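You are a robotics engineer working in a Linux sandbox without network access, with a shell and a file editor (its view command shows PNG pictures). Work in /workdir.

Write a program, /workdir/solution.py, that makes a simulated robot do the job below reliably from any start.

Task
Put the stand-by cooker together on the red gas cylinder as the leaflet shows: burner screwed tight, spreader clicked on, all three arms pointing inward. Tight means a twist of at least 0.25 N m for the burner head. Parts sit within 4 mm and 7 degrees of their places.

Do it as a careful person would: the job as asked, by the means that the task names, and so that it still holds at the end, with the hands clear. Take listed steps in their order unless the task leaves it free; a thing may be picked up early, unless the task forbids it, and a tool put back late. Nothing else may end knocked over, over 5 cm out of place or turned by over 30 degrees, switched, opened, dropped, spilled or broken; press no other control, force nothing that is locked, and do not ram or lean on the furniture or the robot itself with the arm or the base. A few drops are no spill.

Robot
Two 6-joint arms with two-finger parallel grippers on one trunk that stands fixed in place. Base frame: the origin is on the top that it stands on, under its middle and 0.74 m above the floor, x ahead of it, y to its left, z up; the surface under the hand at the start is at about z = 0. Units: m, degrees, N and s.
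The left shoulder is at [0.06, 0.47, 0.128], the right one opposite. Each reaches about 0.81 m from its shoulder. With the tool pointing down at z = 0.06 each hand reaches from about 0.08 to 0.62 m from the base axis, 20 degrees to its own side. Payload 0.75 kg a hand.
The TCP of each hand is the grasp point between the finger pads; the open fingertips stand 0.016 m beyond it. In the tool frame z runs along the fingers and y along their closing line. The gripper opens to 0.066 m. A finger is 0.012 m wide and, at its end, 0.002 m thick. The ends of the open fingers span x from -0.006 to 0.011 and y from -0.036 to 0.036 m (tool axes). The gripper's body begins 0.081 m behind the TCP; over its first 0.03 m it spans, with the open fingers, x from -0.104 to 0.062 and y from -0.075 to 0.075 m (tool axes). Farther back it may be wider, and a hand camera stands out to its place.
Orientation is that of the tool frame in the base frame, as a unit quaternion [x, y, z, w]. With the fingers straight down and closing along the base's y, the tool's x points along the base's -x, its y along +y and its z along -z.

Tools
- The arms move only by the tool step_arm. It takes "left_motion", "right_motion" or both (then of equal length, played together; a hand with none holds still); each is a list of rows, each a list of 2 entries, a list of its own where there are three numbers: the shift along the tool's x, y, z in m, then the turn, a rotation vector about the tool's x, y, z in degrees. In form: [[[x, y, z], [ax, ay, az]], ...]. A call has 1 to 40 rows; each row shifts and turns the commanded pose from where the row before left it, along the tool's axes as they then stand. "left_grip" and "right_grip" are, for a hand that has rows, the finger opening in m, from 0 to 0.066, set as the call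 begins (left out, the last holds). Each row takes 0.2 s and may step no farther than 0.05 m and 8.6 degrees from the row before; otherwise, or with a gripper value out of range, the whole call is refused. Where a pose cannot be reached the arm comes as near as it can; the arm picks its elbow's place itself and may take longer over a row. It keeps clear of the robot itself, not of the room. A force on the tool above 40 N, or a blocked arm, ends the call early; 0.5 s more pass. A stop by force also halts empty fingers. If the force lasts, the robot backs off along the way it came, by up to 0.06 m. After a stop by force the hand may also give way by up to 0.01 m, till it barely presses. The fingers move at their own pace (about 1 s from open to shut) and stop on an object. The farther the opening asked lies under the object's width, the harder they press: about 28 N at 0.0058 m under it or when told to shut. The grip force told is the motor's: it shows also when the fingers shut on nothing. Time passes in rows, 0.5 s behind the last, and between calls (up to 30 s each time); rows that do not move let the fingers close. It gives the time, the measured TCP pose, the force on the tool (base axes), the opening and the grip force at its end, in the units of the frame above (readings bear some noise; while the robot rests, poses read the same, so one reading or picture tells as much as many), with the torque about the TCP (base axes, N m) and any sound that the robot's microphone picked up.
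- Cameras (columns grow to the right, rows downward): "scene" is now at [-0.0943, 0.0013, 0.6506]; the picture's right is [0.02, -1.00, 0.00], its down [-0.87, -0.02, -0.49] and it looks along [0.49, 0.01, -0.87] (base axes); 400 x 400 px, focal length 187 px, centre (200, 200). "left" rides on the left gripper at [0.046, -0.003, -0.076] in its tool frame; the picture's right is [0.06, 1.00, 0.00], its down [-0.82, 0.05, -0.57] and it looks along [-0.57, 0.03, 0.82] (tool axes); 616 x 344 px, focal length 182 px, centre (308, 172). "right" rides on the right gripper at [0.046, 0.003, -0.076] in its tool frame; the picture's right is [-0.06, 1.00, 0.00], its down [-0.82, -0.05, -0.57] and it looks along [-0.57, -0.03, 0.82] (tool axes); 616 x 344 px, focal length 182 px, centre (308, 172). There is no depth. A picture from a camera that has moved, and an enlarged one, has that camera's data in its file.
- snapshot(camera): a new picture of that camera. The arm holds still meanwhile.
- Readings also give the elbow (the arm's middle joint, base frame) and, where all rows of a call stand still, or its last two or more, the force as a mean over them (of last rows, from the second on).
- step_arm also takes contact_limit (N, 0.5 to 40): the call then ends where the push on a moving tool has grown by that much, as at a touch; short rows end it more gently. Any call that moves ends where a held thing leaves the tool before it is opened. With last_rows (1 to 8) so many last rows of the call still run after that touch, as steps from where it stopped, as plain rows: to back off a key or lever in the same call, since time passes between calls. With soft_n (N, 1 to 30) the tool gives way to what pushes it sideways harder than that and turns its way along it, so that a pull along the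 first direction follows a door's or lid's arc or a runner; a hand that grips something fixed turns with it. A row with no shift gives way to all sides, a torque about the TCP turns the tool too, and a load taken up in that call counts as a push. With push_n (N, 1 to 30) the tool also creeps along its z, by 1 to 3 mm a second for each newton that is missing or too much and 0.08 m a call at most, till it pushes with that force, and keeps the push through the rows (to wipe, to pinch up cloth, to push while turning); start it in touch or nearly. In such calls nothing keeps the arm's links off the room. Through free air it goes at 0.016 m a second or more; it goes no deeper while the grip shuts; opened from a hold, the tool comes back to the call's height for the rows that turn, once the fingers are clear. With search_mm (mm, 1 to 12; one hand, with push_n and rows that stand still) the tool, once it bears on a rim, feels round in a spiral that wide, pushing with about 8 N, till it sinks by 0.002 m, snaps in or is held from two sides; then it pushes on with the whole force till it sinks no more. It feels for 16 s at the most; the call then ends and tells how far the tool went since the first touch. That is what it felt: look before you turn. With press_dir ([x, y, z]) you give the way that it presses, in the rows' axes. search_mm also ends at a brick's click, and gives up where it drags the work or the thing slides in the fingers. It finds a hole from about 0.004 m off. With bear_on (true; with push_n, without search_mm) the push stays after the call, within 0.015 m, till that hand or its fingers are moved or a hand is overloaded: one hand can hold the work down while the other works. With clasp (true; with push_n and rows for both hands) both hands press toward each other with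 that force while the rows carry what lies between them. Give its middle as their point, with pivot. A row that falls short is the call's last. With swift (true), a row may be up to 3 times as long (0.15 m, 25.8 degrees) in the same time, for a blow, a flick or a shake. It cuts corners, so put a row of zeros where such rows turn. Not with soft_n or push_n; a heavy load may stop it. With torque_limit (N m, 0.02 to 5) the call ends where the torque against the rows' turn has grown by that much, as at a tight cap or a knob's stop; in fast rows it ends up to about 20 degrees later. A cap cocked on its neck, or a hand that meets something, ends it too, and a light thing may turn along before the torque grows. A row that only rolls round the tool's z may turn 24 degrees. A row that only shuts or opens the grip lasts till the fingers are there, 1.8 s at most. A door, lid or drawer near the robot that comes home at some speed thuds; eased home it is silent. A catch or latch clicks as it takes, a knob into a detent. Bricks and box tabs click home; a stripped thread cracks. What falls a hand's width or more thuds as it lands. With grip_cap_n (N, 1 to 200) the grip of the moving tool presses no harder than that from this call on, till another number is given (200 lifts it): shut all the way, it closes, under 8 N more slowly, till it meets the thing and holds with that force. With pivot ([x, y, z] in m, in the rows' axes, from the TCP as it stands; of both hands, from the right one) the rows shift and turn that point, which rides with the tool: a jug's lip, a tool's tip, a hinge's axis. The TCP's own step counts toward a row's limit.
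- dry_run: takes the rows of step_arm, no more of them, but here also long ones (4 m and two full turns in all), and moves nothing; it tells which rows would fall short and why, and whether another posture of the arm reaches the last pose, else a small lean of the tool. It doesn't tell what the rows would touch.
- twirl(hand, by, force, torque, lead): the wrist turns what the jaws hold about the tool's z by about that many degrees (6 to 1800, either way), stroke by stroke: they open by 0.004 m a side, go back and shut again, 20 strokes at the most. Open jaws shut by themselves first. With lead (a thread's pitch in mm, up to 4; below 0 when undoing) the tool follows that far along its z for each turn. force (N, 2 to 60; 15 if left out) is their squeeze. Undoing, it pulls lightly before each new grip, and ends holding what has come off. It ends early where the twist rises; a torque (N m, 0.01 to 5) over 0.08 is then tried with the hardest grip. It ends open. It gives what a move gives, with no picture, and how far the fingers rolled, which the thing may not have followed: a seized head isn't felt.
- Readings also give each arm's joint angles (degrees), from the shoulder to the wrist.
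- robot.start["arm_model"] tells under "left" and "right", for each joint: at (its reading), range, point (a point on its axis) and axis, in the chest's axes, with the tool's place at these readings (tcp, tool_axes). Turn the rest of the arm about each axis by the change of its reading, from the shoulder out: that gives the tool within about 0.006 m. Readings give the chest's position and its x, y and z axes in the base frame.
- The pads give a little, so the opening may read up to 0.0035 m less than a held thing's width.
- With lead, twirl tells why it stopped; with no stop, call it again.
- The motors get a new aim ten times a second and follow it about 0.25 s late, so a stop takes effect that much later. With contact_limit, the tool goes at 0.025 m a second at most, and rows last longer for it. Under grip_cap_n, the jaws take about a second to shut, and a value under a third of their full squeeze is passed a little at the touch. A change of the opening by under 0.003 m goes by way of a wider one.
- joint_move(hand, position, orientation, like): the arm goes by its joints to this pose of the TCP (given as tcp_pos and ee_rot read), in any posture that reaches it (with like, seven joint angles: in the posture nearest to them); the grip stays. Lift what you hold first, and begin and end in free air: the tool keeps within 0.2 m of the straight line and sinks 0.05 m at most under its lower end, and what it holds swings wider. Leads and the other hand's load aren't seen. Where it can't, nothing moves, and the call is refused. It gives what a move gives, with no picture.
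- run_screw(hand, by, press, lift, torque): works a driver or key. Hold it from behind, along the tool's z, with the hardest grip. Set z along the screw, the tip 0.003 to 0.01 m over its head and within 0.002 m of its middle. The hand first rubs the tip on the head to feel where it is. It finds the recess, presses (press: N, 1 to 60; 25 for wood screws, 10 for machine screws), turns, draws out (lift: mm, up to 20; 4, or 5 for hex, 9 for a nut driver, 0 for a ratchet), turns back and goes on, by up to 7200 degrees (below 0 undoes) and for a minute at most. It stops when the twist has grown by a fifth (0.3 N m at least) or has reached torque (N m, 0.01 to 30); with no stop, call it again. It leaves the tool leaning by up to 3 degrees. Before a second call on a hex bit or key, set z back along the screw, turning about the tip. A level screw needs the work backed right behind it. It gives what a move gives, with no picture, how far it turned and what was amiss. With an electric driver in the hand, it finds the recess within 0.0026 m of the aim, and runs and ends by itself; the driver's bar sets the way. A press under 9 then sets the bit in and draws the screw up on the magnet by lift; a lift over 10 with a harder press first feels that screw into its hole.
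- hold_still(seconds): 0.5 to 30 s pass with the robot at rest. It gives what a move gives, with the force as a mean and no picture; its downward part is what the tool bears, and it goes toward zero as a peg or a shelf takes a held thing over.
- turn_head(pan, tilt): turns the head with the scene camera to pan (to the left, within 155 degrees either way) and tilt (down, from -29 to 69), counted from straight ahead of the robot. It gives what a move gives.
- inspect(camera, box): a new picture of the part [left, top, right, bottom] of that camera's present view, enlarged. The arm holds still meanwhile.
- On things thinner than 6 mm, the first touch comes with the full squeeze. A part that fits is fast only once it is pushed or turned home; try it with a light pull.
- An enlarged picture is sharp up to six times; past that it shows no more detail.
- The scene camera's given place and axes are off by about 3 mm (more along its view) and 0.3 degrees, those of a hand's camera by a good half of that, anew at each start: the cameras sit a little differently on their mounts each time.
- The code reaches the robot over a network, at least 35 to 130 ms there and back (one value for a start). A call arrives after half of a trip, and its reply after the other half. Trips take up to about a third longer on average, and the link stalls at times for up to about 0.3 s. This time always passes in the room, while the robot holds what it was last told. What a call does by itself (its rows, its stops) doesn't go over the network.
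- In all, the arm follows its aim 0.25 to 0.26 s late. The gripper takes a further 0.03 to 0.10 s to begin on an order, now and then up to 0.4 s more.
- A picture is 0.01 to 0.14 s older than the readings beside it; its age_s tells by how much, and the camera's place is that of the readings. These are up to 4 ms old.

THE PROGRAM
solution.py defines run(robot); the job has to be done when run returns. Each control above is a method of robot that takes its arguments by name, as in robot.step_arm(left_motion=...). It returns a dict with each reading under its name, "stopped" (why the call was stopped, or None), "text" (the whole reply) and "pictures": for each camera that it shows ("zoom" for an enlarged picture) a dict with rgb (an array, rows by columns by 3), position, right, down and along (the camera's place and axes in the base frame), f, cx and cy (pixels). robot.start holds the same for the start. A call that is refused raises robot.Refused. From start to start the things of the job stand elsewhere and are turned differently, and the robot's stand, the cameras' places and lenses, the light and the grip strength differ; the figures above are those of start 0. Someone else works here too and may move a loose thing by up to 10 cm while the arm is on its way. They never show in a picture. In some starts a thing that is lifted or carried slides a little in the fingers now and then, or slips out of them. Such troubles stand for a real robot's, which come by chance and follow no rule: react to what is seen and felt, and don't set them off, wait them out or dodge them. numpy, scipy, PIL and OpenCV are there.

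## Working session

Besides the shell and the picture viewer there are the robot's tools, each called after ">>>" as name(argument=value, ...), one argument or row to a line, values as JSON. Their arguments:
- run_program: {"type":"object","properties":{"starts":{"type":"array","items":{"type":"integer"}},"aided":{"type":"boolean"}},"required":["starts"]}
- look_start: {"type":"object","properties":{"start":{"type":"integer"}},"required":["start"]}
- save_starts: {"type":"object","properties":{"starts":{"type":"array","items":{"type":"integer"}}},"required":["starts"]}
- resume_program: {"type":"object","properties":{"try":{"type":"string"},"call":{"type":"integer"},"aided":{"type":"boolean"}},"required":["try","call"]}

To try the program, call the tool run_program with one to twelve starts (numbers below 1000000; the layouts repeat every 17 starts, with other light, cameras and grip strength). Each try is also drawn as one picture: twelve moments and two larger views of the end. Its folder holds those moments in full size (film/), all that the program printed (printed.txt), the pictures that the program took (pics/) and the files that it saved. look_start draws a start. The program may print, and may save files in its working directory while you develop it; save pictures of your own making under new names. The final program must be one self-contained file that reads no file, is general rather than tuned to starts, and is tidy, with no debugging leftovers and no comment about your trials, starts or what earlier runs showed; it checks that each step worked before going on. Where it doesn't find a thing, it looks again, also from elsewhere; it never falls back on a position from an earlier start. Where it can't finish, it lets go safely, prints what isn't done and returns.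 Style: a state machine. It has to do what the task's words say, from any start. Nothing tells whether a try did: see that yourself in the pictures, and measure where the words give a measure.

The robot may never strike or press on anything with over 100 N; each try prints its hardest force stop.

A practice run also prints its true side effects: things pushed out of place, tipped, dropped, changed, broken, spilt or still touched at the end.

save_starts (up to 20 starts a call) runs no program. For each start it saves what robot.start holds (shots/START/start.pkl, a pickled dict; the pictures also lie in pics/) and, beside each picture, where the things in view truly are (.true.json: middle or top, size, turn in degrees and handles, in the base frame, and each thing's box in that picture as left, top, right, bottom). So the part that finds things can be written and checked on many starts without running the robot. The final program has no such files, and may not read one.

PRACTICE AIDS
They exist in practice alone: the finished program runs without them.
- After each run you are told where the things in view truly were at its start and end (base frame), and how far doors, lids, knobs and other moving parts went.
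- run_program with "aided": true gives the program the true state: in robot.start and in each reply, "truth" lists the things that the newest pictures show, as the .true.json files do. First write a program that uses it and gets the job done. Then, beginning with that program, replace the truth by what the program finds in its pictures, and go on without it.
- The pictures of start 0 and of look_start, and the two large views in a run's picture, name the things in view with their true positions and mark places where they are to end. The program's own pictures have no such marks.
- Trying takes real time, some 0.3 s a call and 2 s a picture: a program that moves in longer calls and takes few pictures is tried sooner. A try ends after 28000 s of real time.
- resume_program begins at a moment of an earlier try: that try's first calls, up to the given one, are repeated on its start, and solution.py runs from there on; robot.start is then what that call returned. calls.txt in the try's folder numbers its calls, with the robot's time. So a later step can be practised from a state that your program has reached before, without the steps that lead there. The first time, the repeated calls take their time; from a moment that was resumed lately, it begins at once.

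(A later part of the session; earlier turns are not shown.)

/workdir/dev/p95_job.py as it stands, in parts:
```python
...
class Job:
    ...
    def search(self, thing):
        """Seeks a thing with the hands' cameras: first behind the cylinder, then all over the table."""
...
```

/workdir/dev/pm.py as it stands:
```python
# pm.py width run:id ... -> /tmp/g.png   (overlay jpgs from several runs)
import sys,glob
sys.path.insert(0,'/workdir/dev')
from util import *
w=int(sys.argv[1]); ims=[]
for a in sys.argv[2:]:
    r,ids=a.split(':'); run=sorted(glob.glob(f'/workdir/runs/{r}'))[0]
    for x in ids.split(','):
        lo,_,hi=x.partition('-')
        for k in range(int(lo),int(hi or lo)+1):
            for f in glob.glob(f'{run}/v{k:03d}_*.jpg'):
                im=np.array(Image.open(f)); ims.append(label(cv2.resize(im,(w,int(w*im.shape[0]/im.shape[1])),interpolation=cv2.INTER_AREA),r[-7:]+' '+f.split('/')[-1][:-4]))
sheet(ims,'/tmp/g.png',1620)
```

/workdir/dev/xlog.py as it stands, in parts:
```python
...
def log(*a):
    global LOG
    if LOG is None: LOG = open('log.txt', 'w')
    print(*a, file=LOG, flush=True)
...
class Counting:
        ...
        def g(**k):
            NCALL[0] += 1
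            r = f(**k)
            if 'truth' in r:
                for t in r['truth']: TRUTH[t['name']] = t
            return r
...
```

```bash
cd /workdir; grep -E "LOOK|^==|^!!|gauge|sheath|fathom|JUMP" runs/035_start257/log.txt | awk '/== mate #343/{f=1} f' | cut -c1-100 | sed -E 's/ +/ /g' | head -140 | paste - - | cut -c1-200; cd dev; python3 pm.py 530 035_start257:101,102,103,104,107,110
```

```text
== mate #343 t=694 real=1259 right pot support arm grasp[ -0. 5.2 71.3 102.8 102.8 -39.5] place[	 LOOK [ 0.1 1.3 162.3] tilt [ 0.3 -0. 0.5]
 LOOK [ 0. 1.6 159.2] tilt [-0.5 1.6 1.8]	 LOOK [ -0.1 0.5 159.2] tilt [-1.2 2.7 2.2]
 LOOK [ -0.1 0.8 158.6] tilt [-1.4 2.5 2.4]	 gauge 0.83 [-1.1 -0.1 -1.2 -0.4 1.9 0.3] -> [-1. -0. -1.7 -0.4 3.3 0.3] v105
 LOOK [ -0.5 2.4 160.7] tilt [ 0.7 -0. 0.1]	 LOOK [ -0.3 1. 158.7] tilt [0.3 0.1 0.3]
 LOOK [ 0.3 -0.3 158.7] tilt [-0.2 1.1 0.7]	 LOOK [ 0.2 0.9 161.2] tilt [-0.6 1.8 1. ]
 LOOK [ -0.5 0.7 158.6] tilt [-1. 2. 1.]	 LOOK [ -0.6 0.2 158.3] tilt [-1.3 1.9 0.9]
 gauge 0.82 [ 0.8 -0. -2.4 -0.5 3.4 0.4] -> [-0.7 -0. -1.7 -0.4 2.1 0.3] v112	 LOOK [ 0.7 1.2 162.7] tilt [ 0.4 -0.1 0.1]
 LOOK [ 0.4 -0.1 158.8] tilt [-0. 0.1 -0.4]	 LOOK [ 2. 0.9 159.2] tilt [-0.8 0.1 0.2]
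 LOOK [ 2.7 0.6 160.2] tilt [-1. -0.1 0.1]	 LOOK [ 1.7 0.7 158.9] tilt [-1.7 0.2 0.1]
 LOOK [ 1.3 -0.3 158. ] tilt [-2.2 -0. 0. ]	 gauge 0.77 [ 0.4 -0. -2.1 -0.4 2.3 0.2] -> [ 0.4 -0. -2.6 -0.4 4. 0.3] v119
 LOOK [ 2. 2.2 160.2] tilt [ 0.6 -0.2 0.4]	 LOOK [ -1.9 0.3 158.1] tilt [-0.2 0.2 -0.2]
 LOOK [ -1.6 1.5 159.4] tilt [-0.6 0.4 0. ]	 LOOK [ -0.8 1.1 159.2] tilt [-0.8 0.3 0.1]
 LOOK [ -0.2 -0.1 160.2] tilt [-1.2 0.8 0.3]	 LOOK [ -1. 0. 157.8] tilt [-1. 0.5 0.1]
 gauge 0.81 [ 1.7 -0. -3.2 -0.6 4.3 0.3] -> [ 0.7 -0. -2.9 -0.5 4. 0.2] v126	 LOOK [ 2.4 2.6 160.1] tilt [ 0.8 -0.3 0.2]
 LOOK [ 0.4 1.7 159. ] tilt [ 0.4 0.1 -0.4]	 LOOK [ 0.1 1.7 159.5] tilt [ 0.2 0.1 -0.4]
 LOOK [ -0.2 1.8 161.4] tilt [ 0.1 0.3 -0.7]	 LOOK [ 0.4 1.6 159.4] tilt [-0.3 0.5 -0.4]
 LOOK [ 0.1 0.5 158.2] tilt [-0.7 0.2 -0.5]	 gauge 0.79 [ 0.4 -0. -2.5 -0.5 4.4 0.1] -> [-0.6 -0. -2.1 -0.5 3.6 0.1] v133
 LOOK [ -0.3 1.3 159. ] tilt [ 0.6 -0.2 0.2]	 LOOK [ 0.3 -1. 160.1] tilt [0.2 0. 0.7]
 LOOK [ -0.6 -1.9 158.9] tilt [ 0.1 -0. 0.7]	 gauge 0.81 [-1. -0.1 -1.8 -0.6 3.8 0.2] -> [-1.3 -0.1 -1.6 -0.6 3.7 0.2] v137
 LOOK [ 1.5 2.1 160.2] tilt [ 0.4 -0. 0.2]	 LOOK [ 1.6 1.6 158.9] tilt [ 0.5 -0.2 0.2]
 gauge 0.79 [-1.3 -0.1 -1.7 -0.6 3.7 0.1] -> [-0.8 -0.1 -2.3 -0.6 5.2 0.1] v140	 LOOK [ 1.4 0.9 161.2] tilt [ 0.3 -0.4 0.4]
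 LOOK [ -0.3 -0.6 159.4] tilt [-0.5 0.3 0.3]	 LOOK [ -1. -2.3 159.2] tilt [-1.9 1.2 0.9]
 LOOK [ -3.5 -0.1 159.3] tilt [-2.2 2. 1.9]	 LOOK [ -0.7 -1.3 159.1] tilt [-2.3 3. 3.5]
 LOOK [ -0.6 -1.6 159.2] tilt [-2.4 2.7 3.5]	 gauge 0.8 [-2. -0.1 -1.6 -0.7 5.5 0.1] -> [-2.7 -0.1 -1. -0.6 3.9 0. ] v147
 LOOK [ 0.6 0.9 162.1] tilt [0.2 0.1 0.3]	 LOOK [ 0.9 -2. 159.4] tilt [-0.2 1. 1. ]
 LOOK [ 0.8 -1.7 159.4] tilt [-0.4 1.3 1. ]	 LOOK [ 1.2 -1.4 159.5] tilt [-0.4 1.3 1.2]
 LOOK [ 0.9 -1.9 159.5] tilt [-0.3 1.2 1.3]	 gauge 0.81 [-3.3 -0.1 -0.6 -0.6 3.9 0. ] -> [-3.4 -0.1 -0.4 -0.7 3.3 0. ] v153
 LOOK [ -0.8 3.1 159.9] tilt [ 0.5 -0.3 -0. ]	 LOOK [ -0.1 1.9 157.5] tilt [-0.5 0.8 0.4]
 LOOK [ -0.5 3. 158.5] tilt [-1.7 1.8 0.6]	 LOOK [ -0.9 2.6 158.2] tilt [-2.5 3.1 2. ]
 LOOK [ -0.8 3.7 159.3] tilt [-3.4 3.7 2.7]	 LOOK [ -0.3 2.1 156.6] tilt [-3.3 3.5 2.5]
 gauge 0.79 [-3.2 -0.1 -0.6 -0.6 3.1 -0. ] -> [-3. -0. -0.8 -0.5 3.4 -0.2] v160	!! mate Setback('the pot support arm would not go in')
== recover #653 t=1042 real=1773	== survey #654 t=1046 real=1777
== calibrate #663 t=1050 real=1794	== choose #663 t=1050 real=1794
== carry #663 t=1050 real=1794	 gauge 0.84 [-3. -0. -0.8 -0.5 3.4 -0.2] -> [-3.2 -0. -0.5 -0.5 2. -0.1] v162
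== mate #667 t=1068 real=1809 right pot support arm grasp[ -0. 5.2 71.3 102.8 102.8 -39.5] place	 LOOK [ 1.2 3.1 158.7] tilt [ 0.4 -0.2 0.4]
 LOOK [ 1.1 -0.8 163. ] tilt [-1.2 1.3 0.5]	 LOOK [ 2.4 1. 158.8] tilt [-1.8 2.5 0.7]
 LOOK [ -0.4 1.5 157.3] tilt [-2.7 3.6 1.1]	 LOOK [ 0.3 0.7 158.8] tilt [-3.4 3.9 0.9]
 LOOK [ -0. 0.1 158.3] tilt [-3.8 3.8 0.9]	 gauge 0.79 [-0.7 -0.1 -1.4 -0.7 1.7 0.1] -> [-0.6 -0.1 -2. -0.7 3.2 0.1] v169
 LOOK [ -0.9 1.9 159.3] tilt [ 0.7 0. -0. ]	 LOOK [ 1.1 0.8 158.6] tilt [-0.2 1. 0.3]
 LOOK [ 0.6 0.5 158.4] tilt [-1.6 1.9 0.3]	 LOOK [ 1. 0.9 158.5] tilt [-2.7 3. 0.6]
 LOOK [ 1.2 0.6 158.3] tilt [-3.3 3.5 1.2]	 LOOK [ 0.4 -0.1 158. ] tilt [-3.6 3.7 1.2]
 gauge 0.84 [ 0.2 -0.1 -2.4 -0.7 3.3 -0.1] -> [-0.1 -0.1 -2.5 -0.7 3.8 -0.1] v176	 LOOK [ 0.6 3.5 158.8] tilt [0.7 0. 0.3]
 LOOK [ 1.4 1.2 158.7] tilt [-0.8 1. 0.1]	 LOOK [ 1.2 1. 158.7] tilt [-1.2 1.8 0.6]
 LOOK [ 1. 0.6 158.5] tilt [-1.6 2.8 1.2]	 LOOK [ 2. 0.3 158.1] tilt [-2.5 3.4 1.2]
 LOOK [ 2. 0.3 158.1] tilt [-2.5 3.4 1.2]	 gauge 0.78 [ 0. -0.1 -2.5 -0.7 4. -0.1] -> [-0.4 -0.1 -2.4 -0.8 4.2 -0.1] v183
 LOOK [ 0. 1.5 158.9] tilt [ 0.7 -0.1 0.3]	 LOOK [ -0.8 1.2 158.8] tilt [-0.1 0.8 0.8]
 LOOK [ 0.7 0.5 158.5] tilt [-0.5 1.8 1.2]	 LOOK [ -2.1 1. 158.7] tilt [-0.7 3.2 2.1]
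 LOOK [ -2.3 0.9 158.8] tilt [-0.6 4.6 2.5]	 LOOK [ -1.4 0.5 158.5] tilt [-0.7 4.3 2.3]
 gauge 0.79 [-0.1 -0.1 -2.5 -0.8 4.4 -0.2] -> [-0.2 -0. -2.7 -0.9 5.1 -0. ] v190	 LOOK [ 0.6 1.5 158.9] tilt [ 0.9 -0.2 0.2]
 LOOK [ 0.1 2. 160. ] tilt [0.6 0.1 0.2]	 LOOK [ -0.6 1.5 159.3] tilt [0.3 0.8 0.6]
 LOOK [ -0.7 0.7 161. ] tilt [0.1 2.1 1.3]	 LOOK [ -0.1 1. 158.6] tilt [0.2 3.1 1.6]
 LOOK [ -0.2 0.8 158.6] tilt [0. 2.9 1.6]	 gauge 0.77 [ 0.4 -0.1 -2.9 -1. 5.2 -0.1] -> [ 0.4 -0.1 -3.4 -1. 6.4 -0.1] v197
 LOOK [ 1.5 0.3 162.1] tilt [0.3 0.1 0.3]	 LOOK [ 0.9 -0.7 159.9] tilt [0.3 1.6 1.2]
 LOOK [ -0. 0.2 158.2] tilt [-0.3 3.6 2. ]	 LOOK [ -0.5 -1.3 160.5] tilt [-0.7 4.7 2.9]
 LOOK [ 0.6 -0.5 159.6] tilt [-0. 6.3 4.6]	 LOOK [ 2.4 -2.1 153. ] tilt [0.3 5.5 4.8]
== lower #898 t=1323 real=2117	 LOOK [ 5.1 -3.4 142.2] tilt [-0.2 0.5 0.6]
 sheathed True	 LOOK [ 4. -4.6 133.8] tilt [-0.4 0.6 0.7]
 sheathed True	== release #904 t=1329 real=2126
== check #906 t=1333 real=2130	 fathom 0.22 [ 0.1 0.1 128.1 -0.1 -1. 0.1] v207
!! check Lost('the pot support arm is not where it was')	== recover #908 t=1333 real=2138
== survey #910 t=1342 real=2141	 fathom 0.06 [ -0.2 0.2 127.9 -0.3 -0.1 0.1] v208
 fathom 0.2 [ -0. -0.3 128.3 0.6 1. 0.2] v209	 fathom 0.14 [ 0.2 -0.3 128.2 0.5 1. -0.2] v210
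 JUMP pot support arm stay 0.1 to 0.21	 fathom 0.21 [ -0.9 -3.4 160.6 -0.9 -1.4 1.7] v211
== calibrate #927 t=1347 real=2197	== choose #927 t=1347 real=2197
== search #927 t=1347 real=2197	!! search Setback('the pot support arm was not found')
!! choose Setback('the pot support arm was not found')	== recover #947 t=1458 real=2290
== survey #949 t=1468 real=2296	 fathom 0.05 [ -0. 0. 128. -0.1 0. 0.1] v212
 fathom 0.18 [ 0.1 -0.4 128.3 0.8 0.9 0.2] v213	 fathom 0.13 [ 0.1 -0.4 128.3 0.7 0.8 -0.1] v214
 fathom 0.11 [ 0.2 -0.8 128.1 1. 0.2 0.1] v215	== calibrate #966 t=1471 real=2347
== choose #966 t=1471 real=2347	== search #966 t=1471 real=2347
```

View /tmp/g.png

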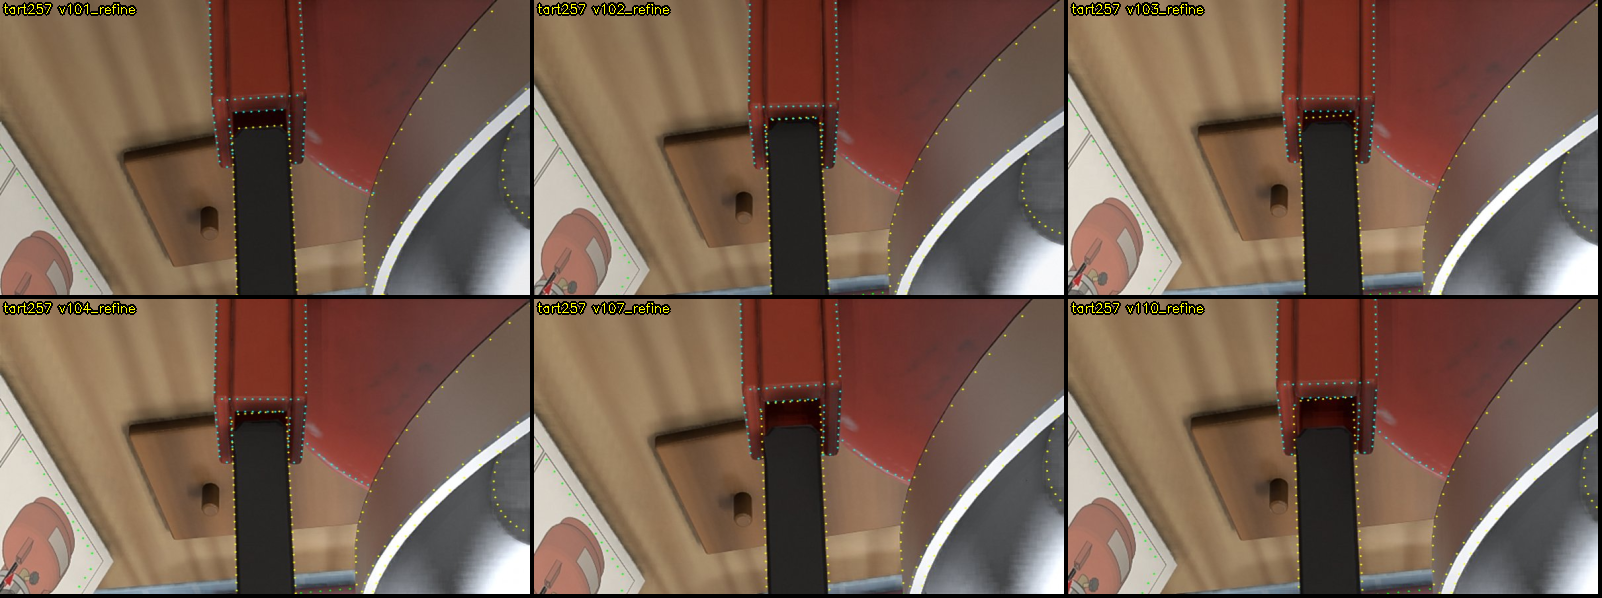

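```bash
cd /workdir; grep -E "LOOK|^==|^!!|gauge|sheath|fathom|JUMP|hoisted|sight|SWIV|refine|spot cyl|spot arm" runs/035_start265/log.txt | awk '/pot support arm grasp/{f=1} f' | sed -E 's/ +/ /g; s/real=[0-9]+//' | cut -c1-150 | head -170
```

```text
== pick #301 t=609  right pot support arm grasp[ 0. 0. 72. 0. 140. 0.] place[-37.5 -65. 0. 0. 0. 60. ]
 sight arm holder [342.3 -36.6 3. 0.5 -0.2 99.3] moved [-3.5 0.6 3. ] v073
 refine ['arm [ 0.4 0.3 -1.7 0.8 0.5 0.5]'] ho65 ar83 ar87 ar86 v074
 refine ['arm [-0.5 -0.5 2.1 -0.5 -0.4 -0.6]'] ho78 ar92 ar88 ar89 v075
 refine ['arm [ 0.1 -0.3 -0.3 -0.2 -0.1 -0. ]'] ho80 ar90 ar87 ar89 v076
== lift #313 t=638 
 gauge 0.71 [-0.8 -0. 2.4 -0. 0.6 -0. ] -> [-1.5 0. 2. 0.2 0.8 -0.1] v077
 JUMP arm holder stay 0.38 to 0.79
 hoisted False
 gauge 0.6 [-1.5 0. 2. 0.2 0.8 -0.1] -> [-1.8 0.1 2.1 0.4 1.1 -0.3] v078
 JUMP arm holder stay 0.17 to 0.8
 hoisted True
!! lift Setback('the holder came up with the arm')
== recover #320 t=655 
== survey #322 t=659 
 spot cylinder True [314.6 173.1 -1.7 -0.1 0. -9.2]
 spot arm holder True [349.6 -43.1 -0. -0.1 -0.2 102.1]
== calibrate #331 t=664 
== choose #331 t=664 
== pick #331 t=664  right pot support arm grasp[ 0. 0. 72. 0. 140. 0.] place[-37.5 -65. 0. 0. 0. 60. ]
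 sight arm holder [346.4 -41.5 2.9 0.6 0. 102.7] moved [-3.2 1.7 2.9] v079
 refine ['arm [-0.8 -0. 0.5 -0.2 -0.2 -0.7]'] ho81 ar89 ar88 ar86 v080
 refine ['arm [-0. -0.1 -0.1 0. 0. -0.2]'] ho80 ar92 ar88 ar88 v081
== lift #339 t=692 
 JUMP pot support arm stay 0.66 to 0.84
 gauge 0.84 [-3.2 -0. -0.2 0. 1. -0. ] -> [ 2.5 -0.1 10. -0.4 2.3 0.3] v082
!! lift Setback('the pot support arm slid in the fingers')
== recover #344 t=702 
== survey #346 t=706 
 spot cylinder True [314.8 173.3 -2.5 -0.1 0.2 -9.2]
 spot arm holder True [348.1 -44.4 -0. 0.1 -0.3 101.6]
== calibrate #355 t=711 
== choose #355 t=711 
== pick #355 t=711  right pot support arm grasp[ 0. 0. 72. 0. 140. 0.] place[-37.5 -65. 0. 0. 0. 60. ]
 sight arm holder [346.2 -43.8 3.1 -0.1 -0.5 100.8] moved [-1.9 0.6 3.1] v083
 refine ['arm [-0. 0.5 0.1 -0.2 -0.1 -0.2]'] ho74 ar87 ar89 ar86 v084
 refine ['arm [-0.3 -0.3 0.2 -0. 0. 0.1]'] ho75 ar86 ar90 ar94 v085
== lift #363 t=738 
 gauge 0.81 [ 0. -0. -0.1 -0. 1.3 -0. ] -> [-0.2 -0.2 0.2 -0.2 1.6 0.1] v086
 hoisted False
 gauge 0.83 [-0.2 -0.2 0.2 -0.2 1.6 0.1] -> [-0.6 -0.2 0.5 -0.3 1.9 0.2] v087
 hoisted False
 gauge 0.9 [-0.6 -0.2 0.5 -0.3 1.9 0.2] -> [-1.1 -0.2 0.8 -0.3 1.7 0.1] v088
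 hoisted False
== carry #369 t=749 
 sight cylinder [313.3 172.4 -0.4 -0.4 0.1 -8.9] moved [ 0.2 -0.7 -0.4] v089
 gauge 0.55 [-1.1 -0.2 0.8 -0.3 1.7 0.1] -> [-1. -0.1 0.7 -0.3 2.2 0.2] v090
== mate #373 t=760  right pot support arm grasp[ 0. 0. 72. 0. 140. 0.] place[-37.5 -65. 0. 0. 0. 60. ]
 refine ['pot [-0. 0.1 0. 0.1 0. -0. ]', 'cyli [-0.2 0. -0.4 0. 0. 0. ]'] ar83 cy80 sh64 he73 so46 so54 so63 v091
 LOOK [ -2.6 0.9 170.7] tilt [ 0.2 -0.1 -0. ]
 refine ['pot [-0.1 -0. 0. 0.1 0.1 -0. ]', 'cyli [-0.3 -0.7 -0.1 0.1 -0.1 -0. ]'] ar72 cy74 sh62 he74 so48 so53 so57 v092
 LOOK [ 5.2 0.1 169.8] tilt [-0.3 0.6 -1. ]
 refine ['pot [-0.1 0.1 0. 0.1 0.1 -0. ]', 'cyli [ 0.1 -0.2 0.1 0.1 -0. -0.1]'] ar73 cy79 sh59 he75 so16 so55 so64 v093
 LOOK [ 4.8 0.1 169.5] tilt [-1.2 2.9 -2.7]
 refine ['pot [-0. 0. -0. -0. 0.1 -0. ]', 'cyli [ 0.1 -0.2 0.1 0. 0. -0. ]'] ar72 cy78 sh57 he76 so55 so69 v094
 LOOK [ 4.9 -0.1 169.2] tilt [-1.9 4.5 -4. ]
 refine ['pot [-0. 0.2 -0. 0.2 0.1 -0. ]', 'cyli [-0.5 -0.1 0.2 0.1 -0. -0. ]'] ar74 cy73 sh56 he73 so54 so65 v095
 LOOK [ 3.9 -0.7 169. ] tilt [-1.5 5.2 -5.4]
 refine ['pot [-0. -0. 0. 0. 0.1 -0. ]', 'cyli [-0. -0.1 0.2 0. -0. -0. ]'] ar74 cy75 sh57 he72 so55 so64 v096
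 LOOK [ 4.1 -0.7 168.9] tilt [-1.6 5.6 -5.8]
 gauge 0.53 [-1.2 -0.2 0.8 -0.6 2.6 0.5] -> [-1.4 -0.2 1. -0.5 3.4 0.4] v097
 refine ['pot [-0.1 -0. 0. -0.1 0. 0. ]', 'cyli [ 0.5 1.4 0. -0.2 0.1 0.1]'] ar79 cy77 sh66 he67 so58 so58 so53 v098
 LOOK [ -3.2 -1.5 169.7] tilt [ 0.1 -0.7 -0.1]
 refine ['pot [-0.2 -0.3 0. -0.4 -0. 0. ]', 'cyli [ 0.2 -0.4 -0.7 0. -0. 0.1]'] ar65 cy81 sh64 he74 so43 so52 so52 v099
 LOOK [ 4. -0.6 168.9] tilt [-1.6 0.4 0.3]
 refine ['pot [-0.1 0.2 0. 0.3 0. -0. ]', 'cyli [-0.2 -0.1 0.3 0. -0. 0.1]'] ar66 cy80 sh60 he77 so42 so54 so55 v100
 LOOK [ 4.1 -1. 168.7] tilt [-1.8 3. -1.2]
 refine ['pot [-0.1 0. 0. 0.1 0.1 -0. ]', 'cyli [ 0. 0.1 0. -0. 0. -0. ]'] ar67 cy82 sh58 he76 so16 so58 so60 v101
 LOOK [ 4.1 -0.7 168.2] tilt [-2.3 4.7 -1.7]
 refine ['pot [-0.1 0.1 0. 0.1 0.1 -0. ]', 'cyli [-0.2 0.1 0.1 0. -0. -0. ]'] ar65 cy81 sh58 he79 so66 so58 v102
 LOOK [ 4.1 -1. 168.1] tilt [-2.3 5.9 -3. ]
 refine ['pot [-0.1 -0. 0. -0. 0.1 -0. ]', 'cyli [ 0.3 0.4 0.2 -0.1 0.1 0.1]'] ar65 cy83 sh59 he78 so55 so58 v103
 LOOK [ 5.2 -1. 166.8] tilt [-2.3 5.7 -2.9]
 gauge 0.51 [-1.2 -0.2 0.9 -0.5 3.7 0.4] -> [-1.2 -0.2 0.9 -0.4 5. 0.4] v104
 refine ['pot [-0.2 -0.1 -0. -0.2 0. -0. ]', 'cyli [ 0. -0. 0.1 -0. -0.1 -0.1]'] ar71 cy76 sh61 he41 sp4 so54 so66 so62 v105
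 LOOK [ -0.7 -0.1 155.9] tilt [-0.7 1.3 -0. ]
 refine ['pot [-0.2 -0.1 0. -0.1 0. 0. ]', 'cyli [-0.1 0. 0.1 -0. 0. 0. ]'] ar65 cy75 sh63 he86 so62 so66 so61 v106
 LOOK [ -0.9 0.3 157.7] tilt [0.2 0.5 0.9]
 refine ['pot [-0.1 -0.1 0. -0. 0. -0. ]', 'cyli [ 0.2 -0. -0.1 0. 0. -0. ]'] ar62 cy70 sh62 he84 so63 so63 so60 v107
 LOOK [ -0.1 0.1 159.4] tilt [ 0.2 -0.4 1.2]
 refine ['pot [-0.1 -0.2 0. -0.1 0.1 0. ]', 'cyli [ 0.2 -0.1 0. -0. -0. 0. ]'] ar60 cy71 sh85 he70 so64 so68 so57 v108
 LOOK [ -0.4 -1.6 158.9] tilt [ 0.1 -0.7 1.5]
 refine ['pot [-0.1 0. 0. 0. 0.1 -0. ]', 'cyli [-0.2 0.3 0.1 -0. -0.1 -0. ]'] ar61 cy71 sh77 he70 so71 so73 so61 v109
 LOOK [ -0.2 -2.5 157.3] tilt [ 0.5 -1.2 1.8]
 refine ['pot [-0.1 0. 0. 0. 0. -0. ]', 'cyli [-0.1 -0.3 0.1 0. 0. -0. ]'] ar72 cy68 sh81 he22 sp9 so77 so83 so59 v110
 LOOK [ -1.3 -2.4 149.8] tilt [ 0.3 -0.3 1.7]
== lower #491 t=922 
 refine ['pot [-0.2 0. 0. -0.1 -0.1 -0. ]', 'cyli [ 0.2 -0.3 0.4 -0. 0. 0. ]'] ar70 cy78 sh82 sp21 so92 so85 so64 v111
 LOOK [ -3.9 2.5 137.9] tilt [-0.3 0.6 0.3]
 sheathed False
!! lower Lost('the cylinder is not where it was')
== recover #494 t=926 
== survey #495 t=929 
 spot cylinder True [314.5 173.2 -2.1 -0.1 0.2 -9.2]
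 spot arm holder True [347. -44.9 0. -0.1 -0.3 100.9]
== calibrate #504 t=935 
== choose #504 t=935 
== carry #504 t=935 
 sight cylinder [313.4 173. -0.5 -0.2 0.1 -8.9] moved [ 0.4 0. -0.5] v112
 gauge 0.53 [-0.7 0. 0.3 -0.1 5.2 0. ] -> [-0.7 0.2 0.3 0.3 6.2 -0.2] v113
== mate #508 t=964  right pot support arm grasp[ 0. 0. 72. 0. 140. 0.] place[-37.5 -65. 0. 0. 0. 60. ]
 refine ['pot [-0.1 -0.3 0. -0.4 -0. 0. ]', 'cyli [-0.1 -0.1 0.1 -0. 0. 0.1]'] ar74 cy74 sh63 he75 so63 so64 so57 v114
 LOOK [ -2.1 0.1 159.5] tilt [-0.4 0.8 0.2]
 refine ['pot [-0.2 -0.3 0. 0.1 -0. 0. ]', 'cyli [ 0. 0. -0. -0. 0. 0.]'] ar69 cy74 sh63 he67 so54 so67 so53 v115
 LOOK [ 0.7 1.2 161.4] tilt [0.5 0.1 0.9]
 refine ['pot [-0.1 0.1 0. 0.1 -0. -0. ]', 'cyli [ 0. -0. 0.2 0. 0. -0. ]'] ar70 cy73 sh63 he76 so57 so63 so57 v116
 LOOK [ -0.3 -0.2 159. ] tilt [0.4 0.4 1.1]
 refine ['pot [-0.1 -0.2 0. -0.6 -0. 0. ]', 'cyli [-0.1 -0.2 -0.2 0. -0. 0. ]'] ar65 cy74 sh64 he66 so62 so58 so55 v117
 LOOK [ -0.3 -1. 159.6] tilt [-0.6 0.1 2.4]
 refine ['pot [-0.1 -0.2 0. -0.5 -0. 0. ]', 'cyli [ 0.3 0. 0.1 -0. -0. -0. ]'] ar69 cy71 sh82 he73 so72 so68 so57 v118
 LOOK [ -1.1 -1.1 158.8] tilt [-1.5 -0.6 3.4]
 refine ['pot [-0.1 -0.1 -0. -0.2 0. 0. ]', 'cyli [-0.1 0.1 0.1 -0. -0. -0. ]'] ar70 cy72 sh85 he70 sp4 so75 so71 so55 v119
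 LOOK [ -1.3 -0.9 157.8] tilt [-1.7 -0.4 3.5]
 gauge 0.47 [-0. 1.1 -0.3 1.3 6.1 -1.3] -> [-0. 1. -0.2 1.3 6.9 -1.3] v120
 refine ['pot [-0.1 0.2 0. 0.4 -0. -0. ]', 'cyli [-0. 0. -0.2 -0. 0. 0. ]'] ar67 cy72 sh64 he71 so52 so52 so54 v121
 LOOK [ -1.6 0.7 166.1] tilt [ 0.1 -0.1 0.2]
 refine ['pot [-0.1 0.1 0. 0.2 -0. -0. ]', 'cyli [ 0.2 -0.2 -0.1 -0. 0. -0. ]'] ar72 cy74 sh62 he66 so59 so58 so62 v122
 LOOK [ -0.4 0.2 160.8] tilt [0.1 0.1 0.3]
 refine ['pot [-0.1 0.1 0. 0.2 0. -0. ]', 'cyli [-0. 0.1 0.3 -0. -0. -0. ]'] ar68 cy72 sh62 he68 so61 so64 so57 v123
 LOOK [ -0.1 1. 158.9] tilt [0.2 0.3 0.5]
 gauge 0.5 [ 0.2 0.4 -0.5 0.8 6.9 -0.7] -> [ 0.3 0.4 -0.7 0.8 7.9 -0.8] v124
 refine ['pot [-0.1 0. 0. -0.1 -0. -0. ]', 'cyli [ 0.1 -0. 0. -0. 0. 0.1]'] ar73 cy72 sh65 he69 so56 so71 so55 v125
 LOOK [ -0.8 0.9 161.1] tilt [-0.2 0.4 0.1]
 refine ['pot [-0.1 -0.1 0. 0. 0. 0. ]', 'cyli [-0.2 0. -0.3 0. -0. -0. ]'] ar67 cy70 sh66 he61 so53 so63 so54 v126
 LOOK [ 1.2 -1.3 160.9] tilt [-0.1 0.6 -0.6]
 refine ['pot [-0.1 -0. 0. -0.1 -0. -0. ]', 'cyli [-0.1 0. 0.2 -0. 0. 0. ]'] ar67 cy73 sh66 he62 so53 so67 so56 v127
 LOOK [ 0.7 -0.2 161.3] tilt [-0. 0.4 -1.2]
 refine ['pot [-0.1 0. 0. 0. 0. -0. ]', 'cyli [ 0. -0.1 0.1 -0. -0. -0. ]'] ar71 cy70 sh63 he63 so56 so70 so61 v128
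 LOOK [ 0.6 0.3 159.9] tilt [-0.1 0.5 -1.2]
 gauge 0.47 [ 0.6 0.6 -1. 1. 7.9 -0.9] -> [ 0.8 0.7 -1.2 1. 8.8 -1. ] v129
 refine ['pot [-0.1 -0. 0. -0.1 -0. 0. ]', 'cyli [ 0.1 -0.2 -0.1 -0. 0. 0. ]'] ar70 cy74 sh68 he67 so53 so59 so67 v130
 LOOK [ 1.3 -1.2 165.5] tilt [-0.1 -0.1 -0. ]
 refine ['pot [-0.1 -0. 0. -0. -0. 0. ]', 'cyli [-0.1 -0. 0.1 -0. -0. -0. ]'] ar75 cy72 sh96 he60 so60 so71 so56 v131
 LOOK [ -1.1 -0.5 160.2] tilt [-0.1 0.7 -0.2]
 refine ['pot [-0.2 -0.2 0. -0.1 -0. 0. ]', 'cyli [ 0.3 -0.2 -0.1 0. -0. -0.1]'] ar74 cy67 sh89 he68 so59 so67 so57 v132
 LOOK [ -0.5 0.8 160. ] tilt [-0.2 0.7 -0.4]
 gauge 0.51 [ 1.1 0.8 -1.6 1.2 8.7 -1.1] -> [ 1.4 0.9 -2. 1.4 9.3 -1.3] v133
 refine ['pot [-0.1 0.1 0. 0.1 -0. -0. ]', 'cyli [-0.2 0.2 -0.2 -0. 0. 0. ]'] ar73 cy69 sh67 he70 so55 so68 so73 v134
 LOOK [ 0.1 0. 164.8] tilt [ 0. -0. -0.2]
 refine ['pot [-0.1 0.2 0. 0.3 0. -0. ]', 'cyli [ 0.1 0. 0.2 -0. 0. 0. ]'] ar72 cy73 sh66 he69 so57 so65 so54 v135
 LOOK [ -0. 1.5 161.3] tilt [-0. 0.3 0.1]
 refine ['pot [-0.1 0. 0. 0.1 0. -0. ]', 'cyli [-0.2 -0.1 0. -0. -0. -0. ]'] ar71 cy71 sh65 he65 so54 so64 so58 v136
 LOOK [ 0.5 -0.1 162.3] tilt [-0.5 0.1 0.1]
 refine ['pot [-0.1 0.1 0. 0.1 0. -0. ]', 'cyli [ 0. 0. -0.1 -0. 0. 0. ]'] ar72 cy71 sh73 he71 so52 so65 so55 v137
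 LOOK [ -0.2 0.9 160.1] tilt [-0.5 0.2 -0. ]
 refine ['pot [-0.1 0. 0. 0. 0. -0. ]', 'cyli [ 0.1 0.1 -0.1 -0. 0. -0. ]'] ar71 cy69 sh86 he68 so50 so68 so56 v138
 LOOK [ -0.4 1.2 160.3] tilt [-0.7 0.4 -0.1]
 gauge 0.49 [ 1.7 0.5 -2.4 1. 9.3 -0.8] -> [ 1.8 0.5 -2.5 1. 10.4 -0.9] v139
 refine ['pot [-0.1 0.1 -0. -0.2 -0. -0. ]', 'cyli [-0.1 -0.1 -0.1 0. 0. 0. ]'] ar71 cy72 sh65 he68 so60 so68 so79 v140
 LOOK [ 0.5 -0.1 167.1] tilt [-0.1 -0.1 -0.1]
 refine ['pot [-0.1 -0.3 0. -0.1 0. 0. ]', 'cyli [-0.1 0.2 0. 0. -0. -0. ]'] ar74 cy77 sh86 he63 so58 so68 so60 v141
 LOOK [ -0.5 -1.6 160.6] tilt [-0.5 0.7 -0. ]
 refine ['pot [-0.1 -0.1 0. -0.1 0. 0. ]', 'cyli [-0.1 -0. 0.3 -0. 0. 0. ]'] ar72 cy71 sh84 he64 so56 so73 so60 v142
 LOOK [ -0.1 -1.3 160.9] tilt [-0.5 0.5 0. ]
 refine ['pot [-0.1 0.1 0. 0.2 0. -0. ]', 'cyli [ 0.2 -0.4 0.1 -0. -0. -0. ]'] ar70 cy72 sh87 he68 so60 so74 so75 v143
 LOOK [ 1.7 -0.5 161. ] tilt [-0.6 0.5 0.2]
 gauge 0.51 [ 2. 0.7 -2.7 1.2 10.5 -1. ] -> [ 1.9 0.6 -2.7 1.1 11.5 -1. ] v144
 refine ['pot [-0.1 -0. 0. -0.2 0. 0. ]', 'cyli [-0.2 0.2 -0.2 -0. -0. -0. ]'] ar71 cy74 sh88 he66 so59 so73 so50 v145
 LOOK [ 1. -2.1 164.3] tilt [-0.3 -0.2 0.1]
 refine ['pot [-0.1 0.4 0. 0.5 0.1 -0. ]', 'cyli [ 0. -0.1 0.2 0. 0. 0. ]'] ar66 cy66 sh78 he69 so60 so66 so80 v146
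 LOOK [ 1.8 2.5 161.1] tilt [ 0. -0.3 0.5]
 refine ['pot [-0.1 0.2 0. 0.3 0. -0. ]', 'cyli [ 0.2 0. 0.1 -0. 0. 0. ]'] ar67 cy68 sh78 he65 so58 so69 so67 v147
 LOOK [ 1.3 1.8 160.7] tilt [-0. -0.3 0.5]
 refine ['pot [-0.1 0.1 0. 0.3 0. -0. ]', 'cyli [-0.2 -0. -0. 0. -0. -0. ]'] ar67 cy66 sh83 he66 so57 so69 so70 v148
 LOOK [ 1.8 2.3 160.5] tilt [ 0.1 -0.4 0.7]
 gauge 0.48 [ 2. 0.3 -2.8 0.6 11.6 -0.3] -> [ 2.1 0.2 -2.9 0.4 12.4 -0.2] v149
 refine ['pot [-0.1 -0.2 0. -0.7 -0. 0. ]', 'cyli [ 0.2 -0.2 -0.2 -0. -0. -0.1]'] ar70 cy67 sh92 he67 so63 so70 so35 v150
!! mate Lost('the cylinder is not where it was')
== recover #665 t=1144 
== survey #666 t=1147 
```

```bash
cd /workdir/dev; python3 pm.py 530 035_start265:88,90,91,93,97,105,110,111,149
```

```text
(no output)
```

View /tmp/g.png

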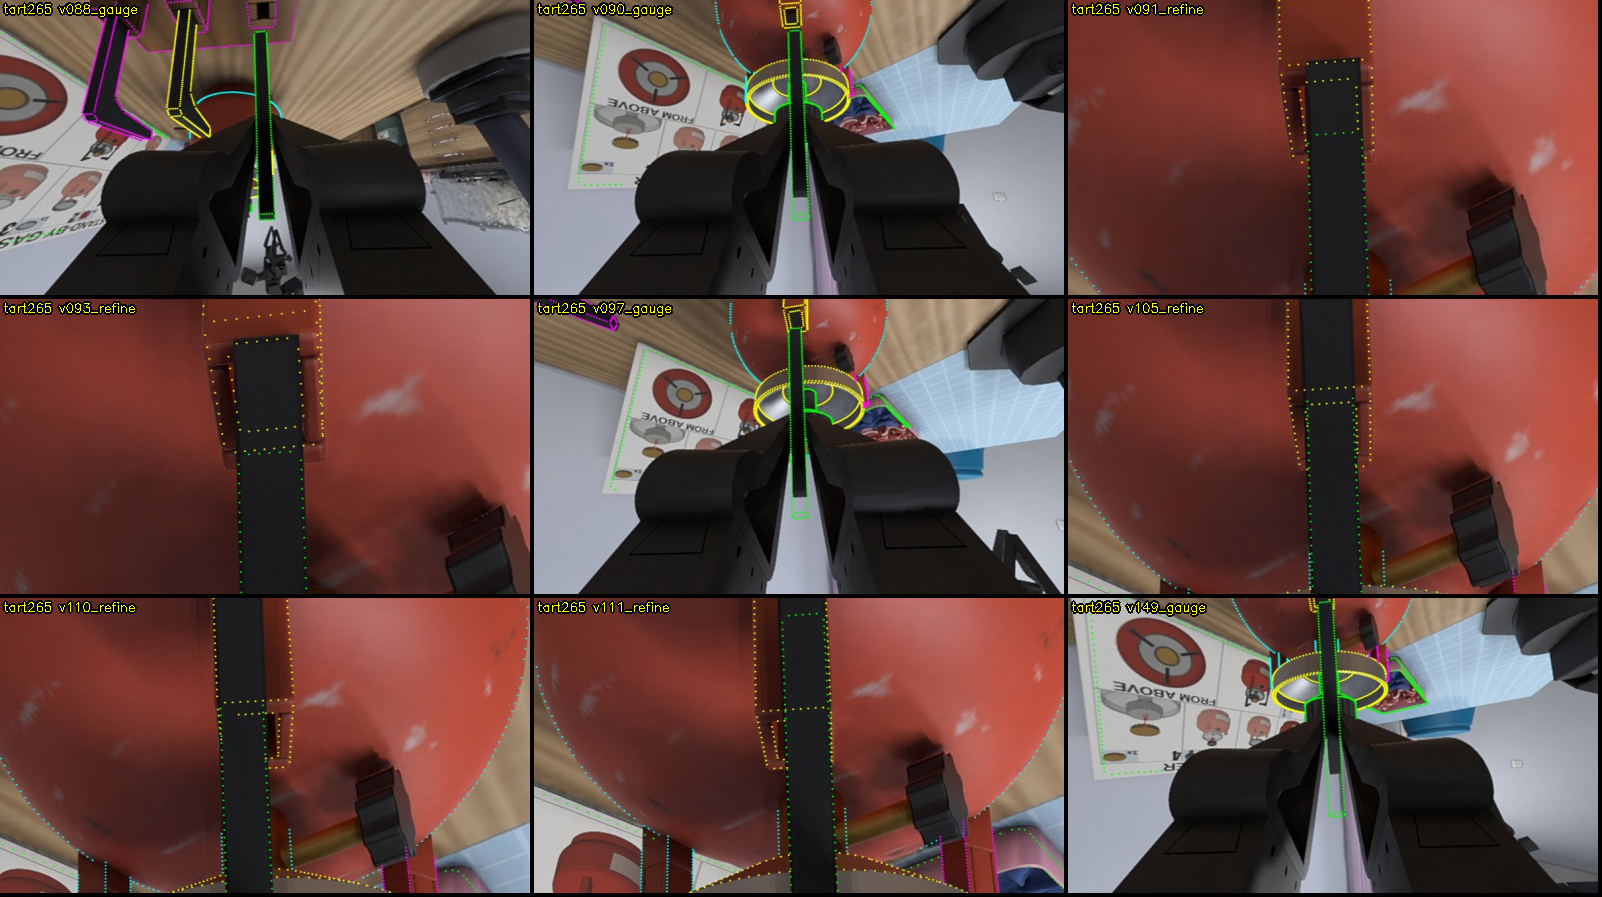

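```bash
cd /workdir/dev; nproc; cat > t_stat.py <<'E'
import glob,re,sys,collections
for run in sorted(sum((glob.glob(f'/workdir/runs/{p}_*') for p in sys.argv[1:]),[])):
    L=open(run+'/log.txt').read().split('\n'); out=[]; cur=None
    for l in L:
        if l.startswith('== mate'):
            m=re.search(r'(left|right) (.*) grasp\[(.*?)\]',l); g=[float(x) for x in m[3].split()]
            kind={'wind shield':'sh','burner head':'he','flame spreader':'sp'}.get(m[2]) or ('F' if abs(g[3])<1 else 'E')
            cur=[m[1][0]+kind,0,1,0.0]; out.append(cur); low=False
        elif l.startswith('== lower'): low=True
        elif l.startswith('=='): cur=None
        elif cur and 'LOOK' in l:
            v=[float(x) for x in re.search(r'\[(.*?)\]',l)[1].split()]
            if low: cur[3]=max(cur[3],(v[0]**2+v[1]**2)**.5)
            else: cur[1]+=1
        elif cur and l.startswith('  gauge'): cur[2]+=1
    print(run[-12:],' '.join(f'{k}:{p}/{n}/{o:.1f}' for k,n,p,o in out))
E
python3 t_stat.py 031 032 035
```

```text
2
031_start222 lsh:1/3/1.6 lhe:1/3/0.4 lsp:1/6/0.0 lsp:1/6/0.0 lsp:2/6/0.0 lsp:2/7/0.0
031_start224 lsh:1/5/0.9
031_start225 lsh:2/7/0.6 rhe:1/5/0.7 lsp:3/9/0.0 rF:1/3/0.5 rE:5/18/0.3 rE:2/7/0.3
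031_start226 lsh:1/5/1.3 lhe:1/3/1.0 lsp:2/10/0.0 rE:2/8/0.4 rF:2/11/1.3 lE:1/4/0.7 rE:5/25/0.9
031_start227 lsh:1/5/0.9 lhe:3/11/0.4 lsp:2/8/0.0 rF:1/6/1.3 rE:2/11/1.1 rE:1/3/0.7
031_start228 lsh:1/4/0.9 lhe:1/3/1.0 lsp:1/5/0.0 lsp:1/4/0.0 rF:1/3/0.5 lF:1/5/1.7 rE:1/3/1.2 rE:4/17/1.1 rF:1/3/0.6
031_start229 lsh:1/5/1.4 lhe:1/3/0.3
031_start230 lsh:4/13/1.1 lhe:2/7/1.0
031_start232 lsh:1/4/1.2 lhe:1/3/0.1 lsp:2/7/0.0 rF:1/4/1.0 lF:1/3/0.7 rF:2/7/0.5 rE:1/0/0.0 rE:1/0/0.0 rE:1/0/0.0 rE:2/3/0.0
031_start233 lsh:2/7/0.7 rhe:1/5/0.5 lsp:1/3/0.0 rF:1/6/0.6 rE:2/7/0.6 lE:1/3/0.4 rF:1/3/0.5
031_start234 lsh:1/3/0.9 lhe:1/3/1.1 lsp:2/5/0.0 rF:2/10/0.5 lF:1/4/0.6 rE:3/9/0.0 rF:1/6/0.6
031_start235 lsh:1/3/0.9 lhe:1/3/1.2
032_start222 lsh:1/6/0.2 lhe:1/3/1.2 lsp:2/7/0.0 lF:1/6/0.7 rE:1/6/0.7 rF:10/38/0.8
032_start224 lsh:2/9/0.3
032_start229 lsh:2/7/0.7 lhe:3/11/1.0 lsp:1/6/0.0 rE:3/10/0.4 rE:1/6/0.8 rF:1/6/0.5
032_start230 lsh:1/4/1.1 lhe:1/5/0.6 lsp:5/18/0.0 rF:1/3/0.7 rE:2/9/0.5 lE:1/4/0.6 rE:2/6/0.6
032_start232 lsh:1/6/1.6 rhe:1/5/0.6 lsp:1/3/0.0 rF:1/3/0.6 rE:2/7/0.7 lE:3/10/0.6 rE:1/3/0.4
032_start234 lsh:1/3/0.9 lhe:1/3/0.5 lsp:1/4/0.0 rF:4/18/1.4 lF:1/6/0.4 rF:1/3/0.6 lE:1/3/0.3 lF:1/3/1.2 rF:1/3/0.7
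032_start235 lsh:1/4/1.2 lhe:1/4/0.9 lsp:1/4/0.0 rF:1/4/0.4 rE:5/21/0.8 rE:2/12/0.6
032_start237 lsh:6/19/0.7 rhe:1/3/1.0 lsp:1/3/0.0 rF:1/6/0.8 rE:1/6/0.5 rE:1/6/0.6
032_start238 lsh:4/13/0.6 lhe:1/6/1.1
032_start240 lsh:1/6/1.9 lhe:2/6/0.9 lsp:2/7/0.0 rF:1/3/0.5 rE:2/6/0.4 rE:1/3/0.6 lE:1/4/1.1
032_start248 lsh:1/4/0.7 lhe:1/3/0.2 lsp:1/5/0.0 lF:2/11/0.7 lE:2/8/0.8 lE:1/3/0.8
032_start253 lsh:1/6/0.9 lhe:1/4/1.1 lsp:1/4/0.0 rF:2/12/0.8 lF:1/4/0.9 rE:1/3/0.5 rF:1/6/0.7
035_start224 lsh:1/6/0.9 lhe:1/5/0.6 lsp:1/3/0.0 rE:1/4/0.6 rE:1/6/0.8 rF:1/6/0.4
035_start256 lsh:1/3/0.2 lhe:1/3/0.0 lsp:1/5/0.0 lF:1/6/0.6 lE:1/6/0.4 rE:4/22/0.9 rF:2/6/2.3
035_start257 lsh:1/6/0.9 lhe:1/3/0.9 lsp:1/3/0.0 rF:1/5/0.5 lE:1/3/0.9 rE:11/50/0.0 rE:6/36/6.1
035_start259 lsh:1/4/0.8 rhe:1/3/0.4 lsp:1/6/0.0 rE:1/4/0.6 rE:3/11/0.6 rF:1/5/0.5
035_start262 lsh:1/3/0.8 lhe:2/7/0.9 lsp:2/7/0.0 rF:1/6/0.8 lF:1/3/0.6 rF:1/6/0.8 rE:1/5/1.2
035_start264 lsh:1/3/1.7 lhe:1/5/1.4 lsp:1/3/0.0 rF:1/6/0.5 rE:1/3/1.3 lE:4/16/0.5 rE:1/3/0.3
035_start265 lsh:2/8/1.3 lhe:2/9/0.9 lsp:1/3/0.0 rF:3/18/4.6 rF:8/29/0.0 rF:3/7/0.0 rF:1/0/0.0
035_start266 lsh:1/3/0.6 lhe:2/7/0.0 lsp:1/4/0.0 rF:2/8/0.7 lF:1/4/1.6 rF:2/12/0.8 rE:1/4/0.9
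035_start267 lsh:1/3/0.6 lhe:1/3/0.6 lsp:5/17/0.0 rF:1/3/0.8 rE:1/5/0.4 lE:1/3/0.4 rF:1/3/0.8
035_start268 lsh:1/3/1.2 lhe:2/10/1.3 lsp:3/10/0.0 rF:1/6/0.5 lF:1/3/1.1 rF:1/3/1.2 rE:1/5/1.2
035_start270 lsh:1/4/0.5 lhe:1/3/0.4 lsp:4/18/0.0 rF:1/3/0.6 lF:1/4/0.4 rE:5/22/0.4 rF:1/4/0.6
035_start271 lsh:1/3/0.6 rhe:1/6/0.8 lsp:2/6/0.0 rF:1/4/0.8 rE:1/3/0.9 rE:4/15/1.5
```

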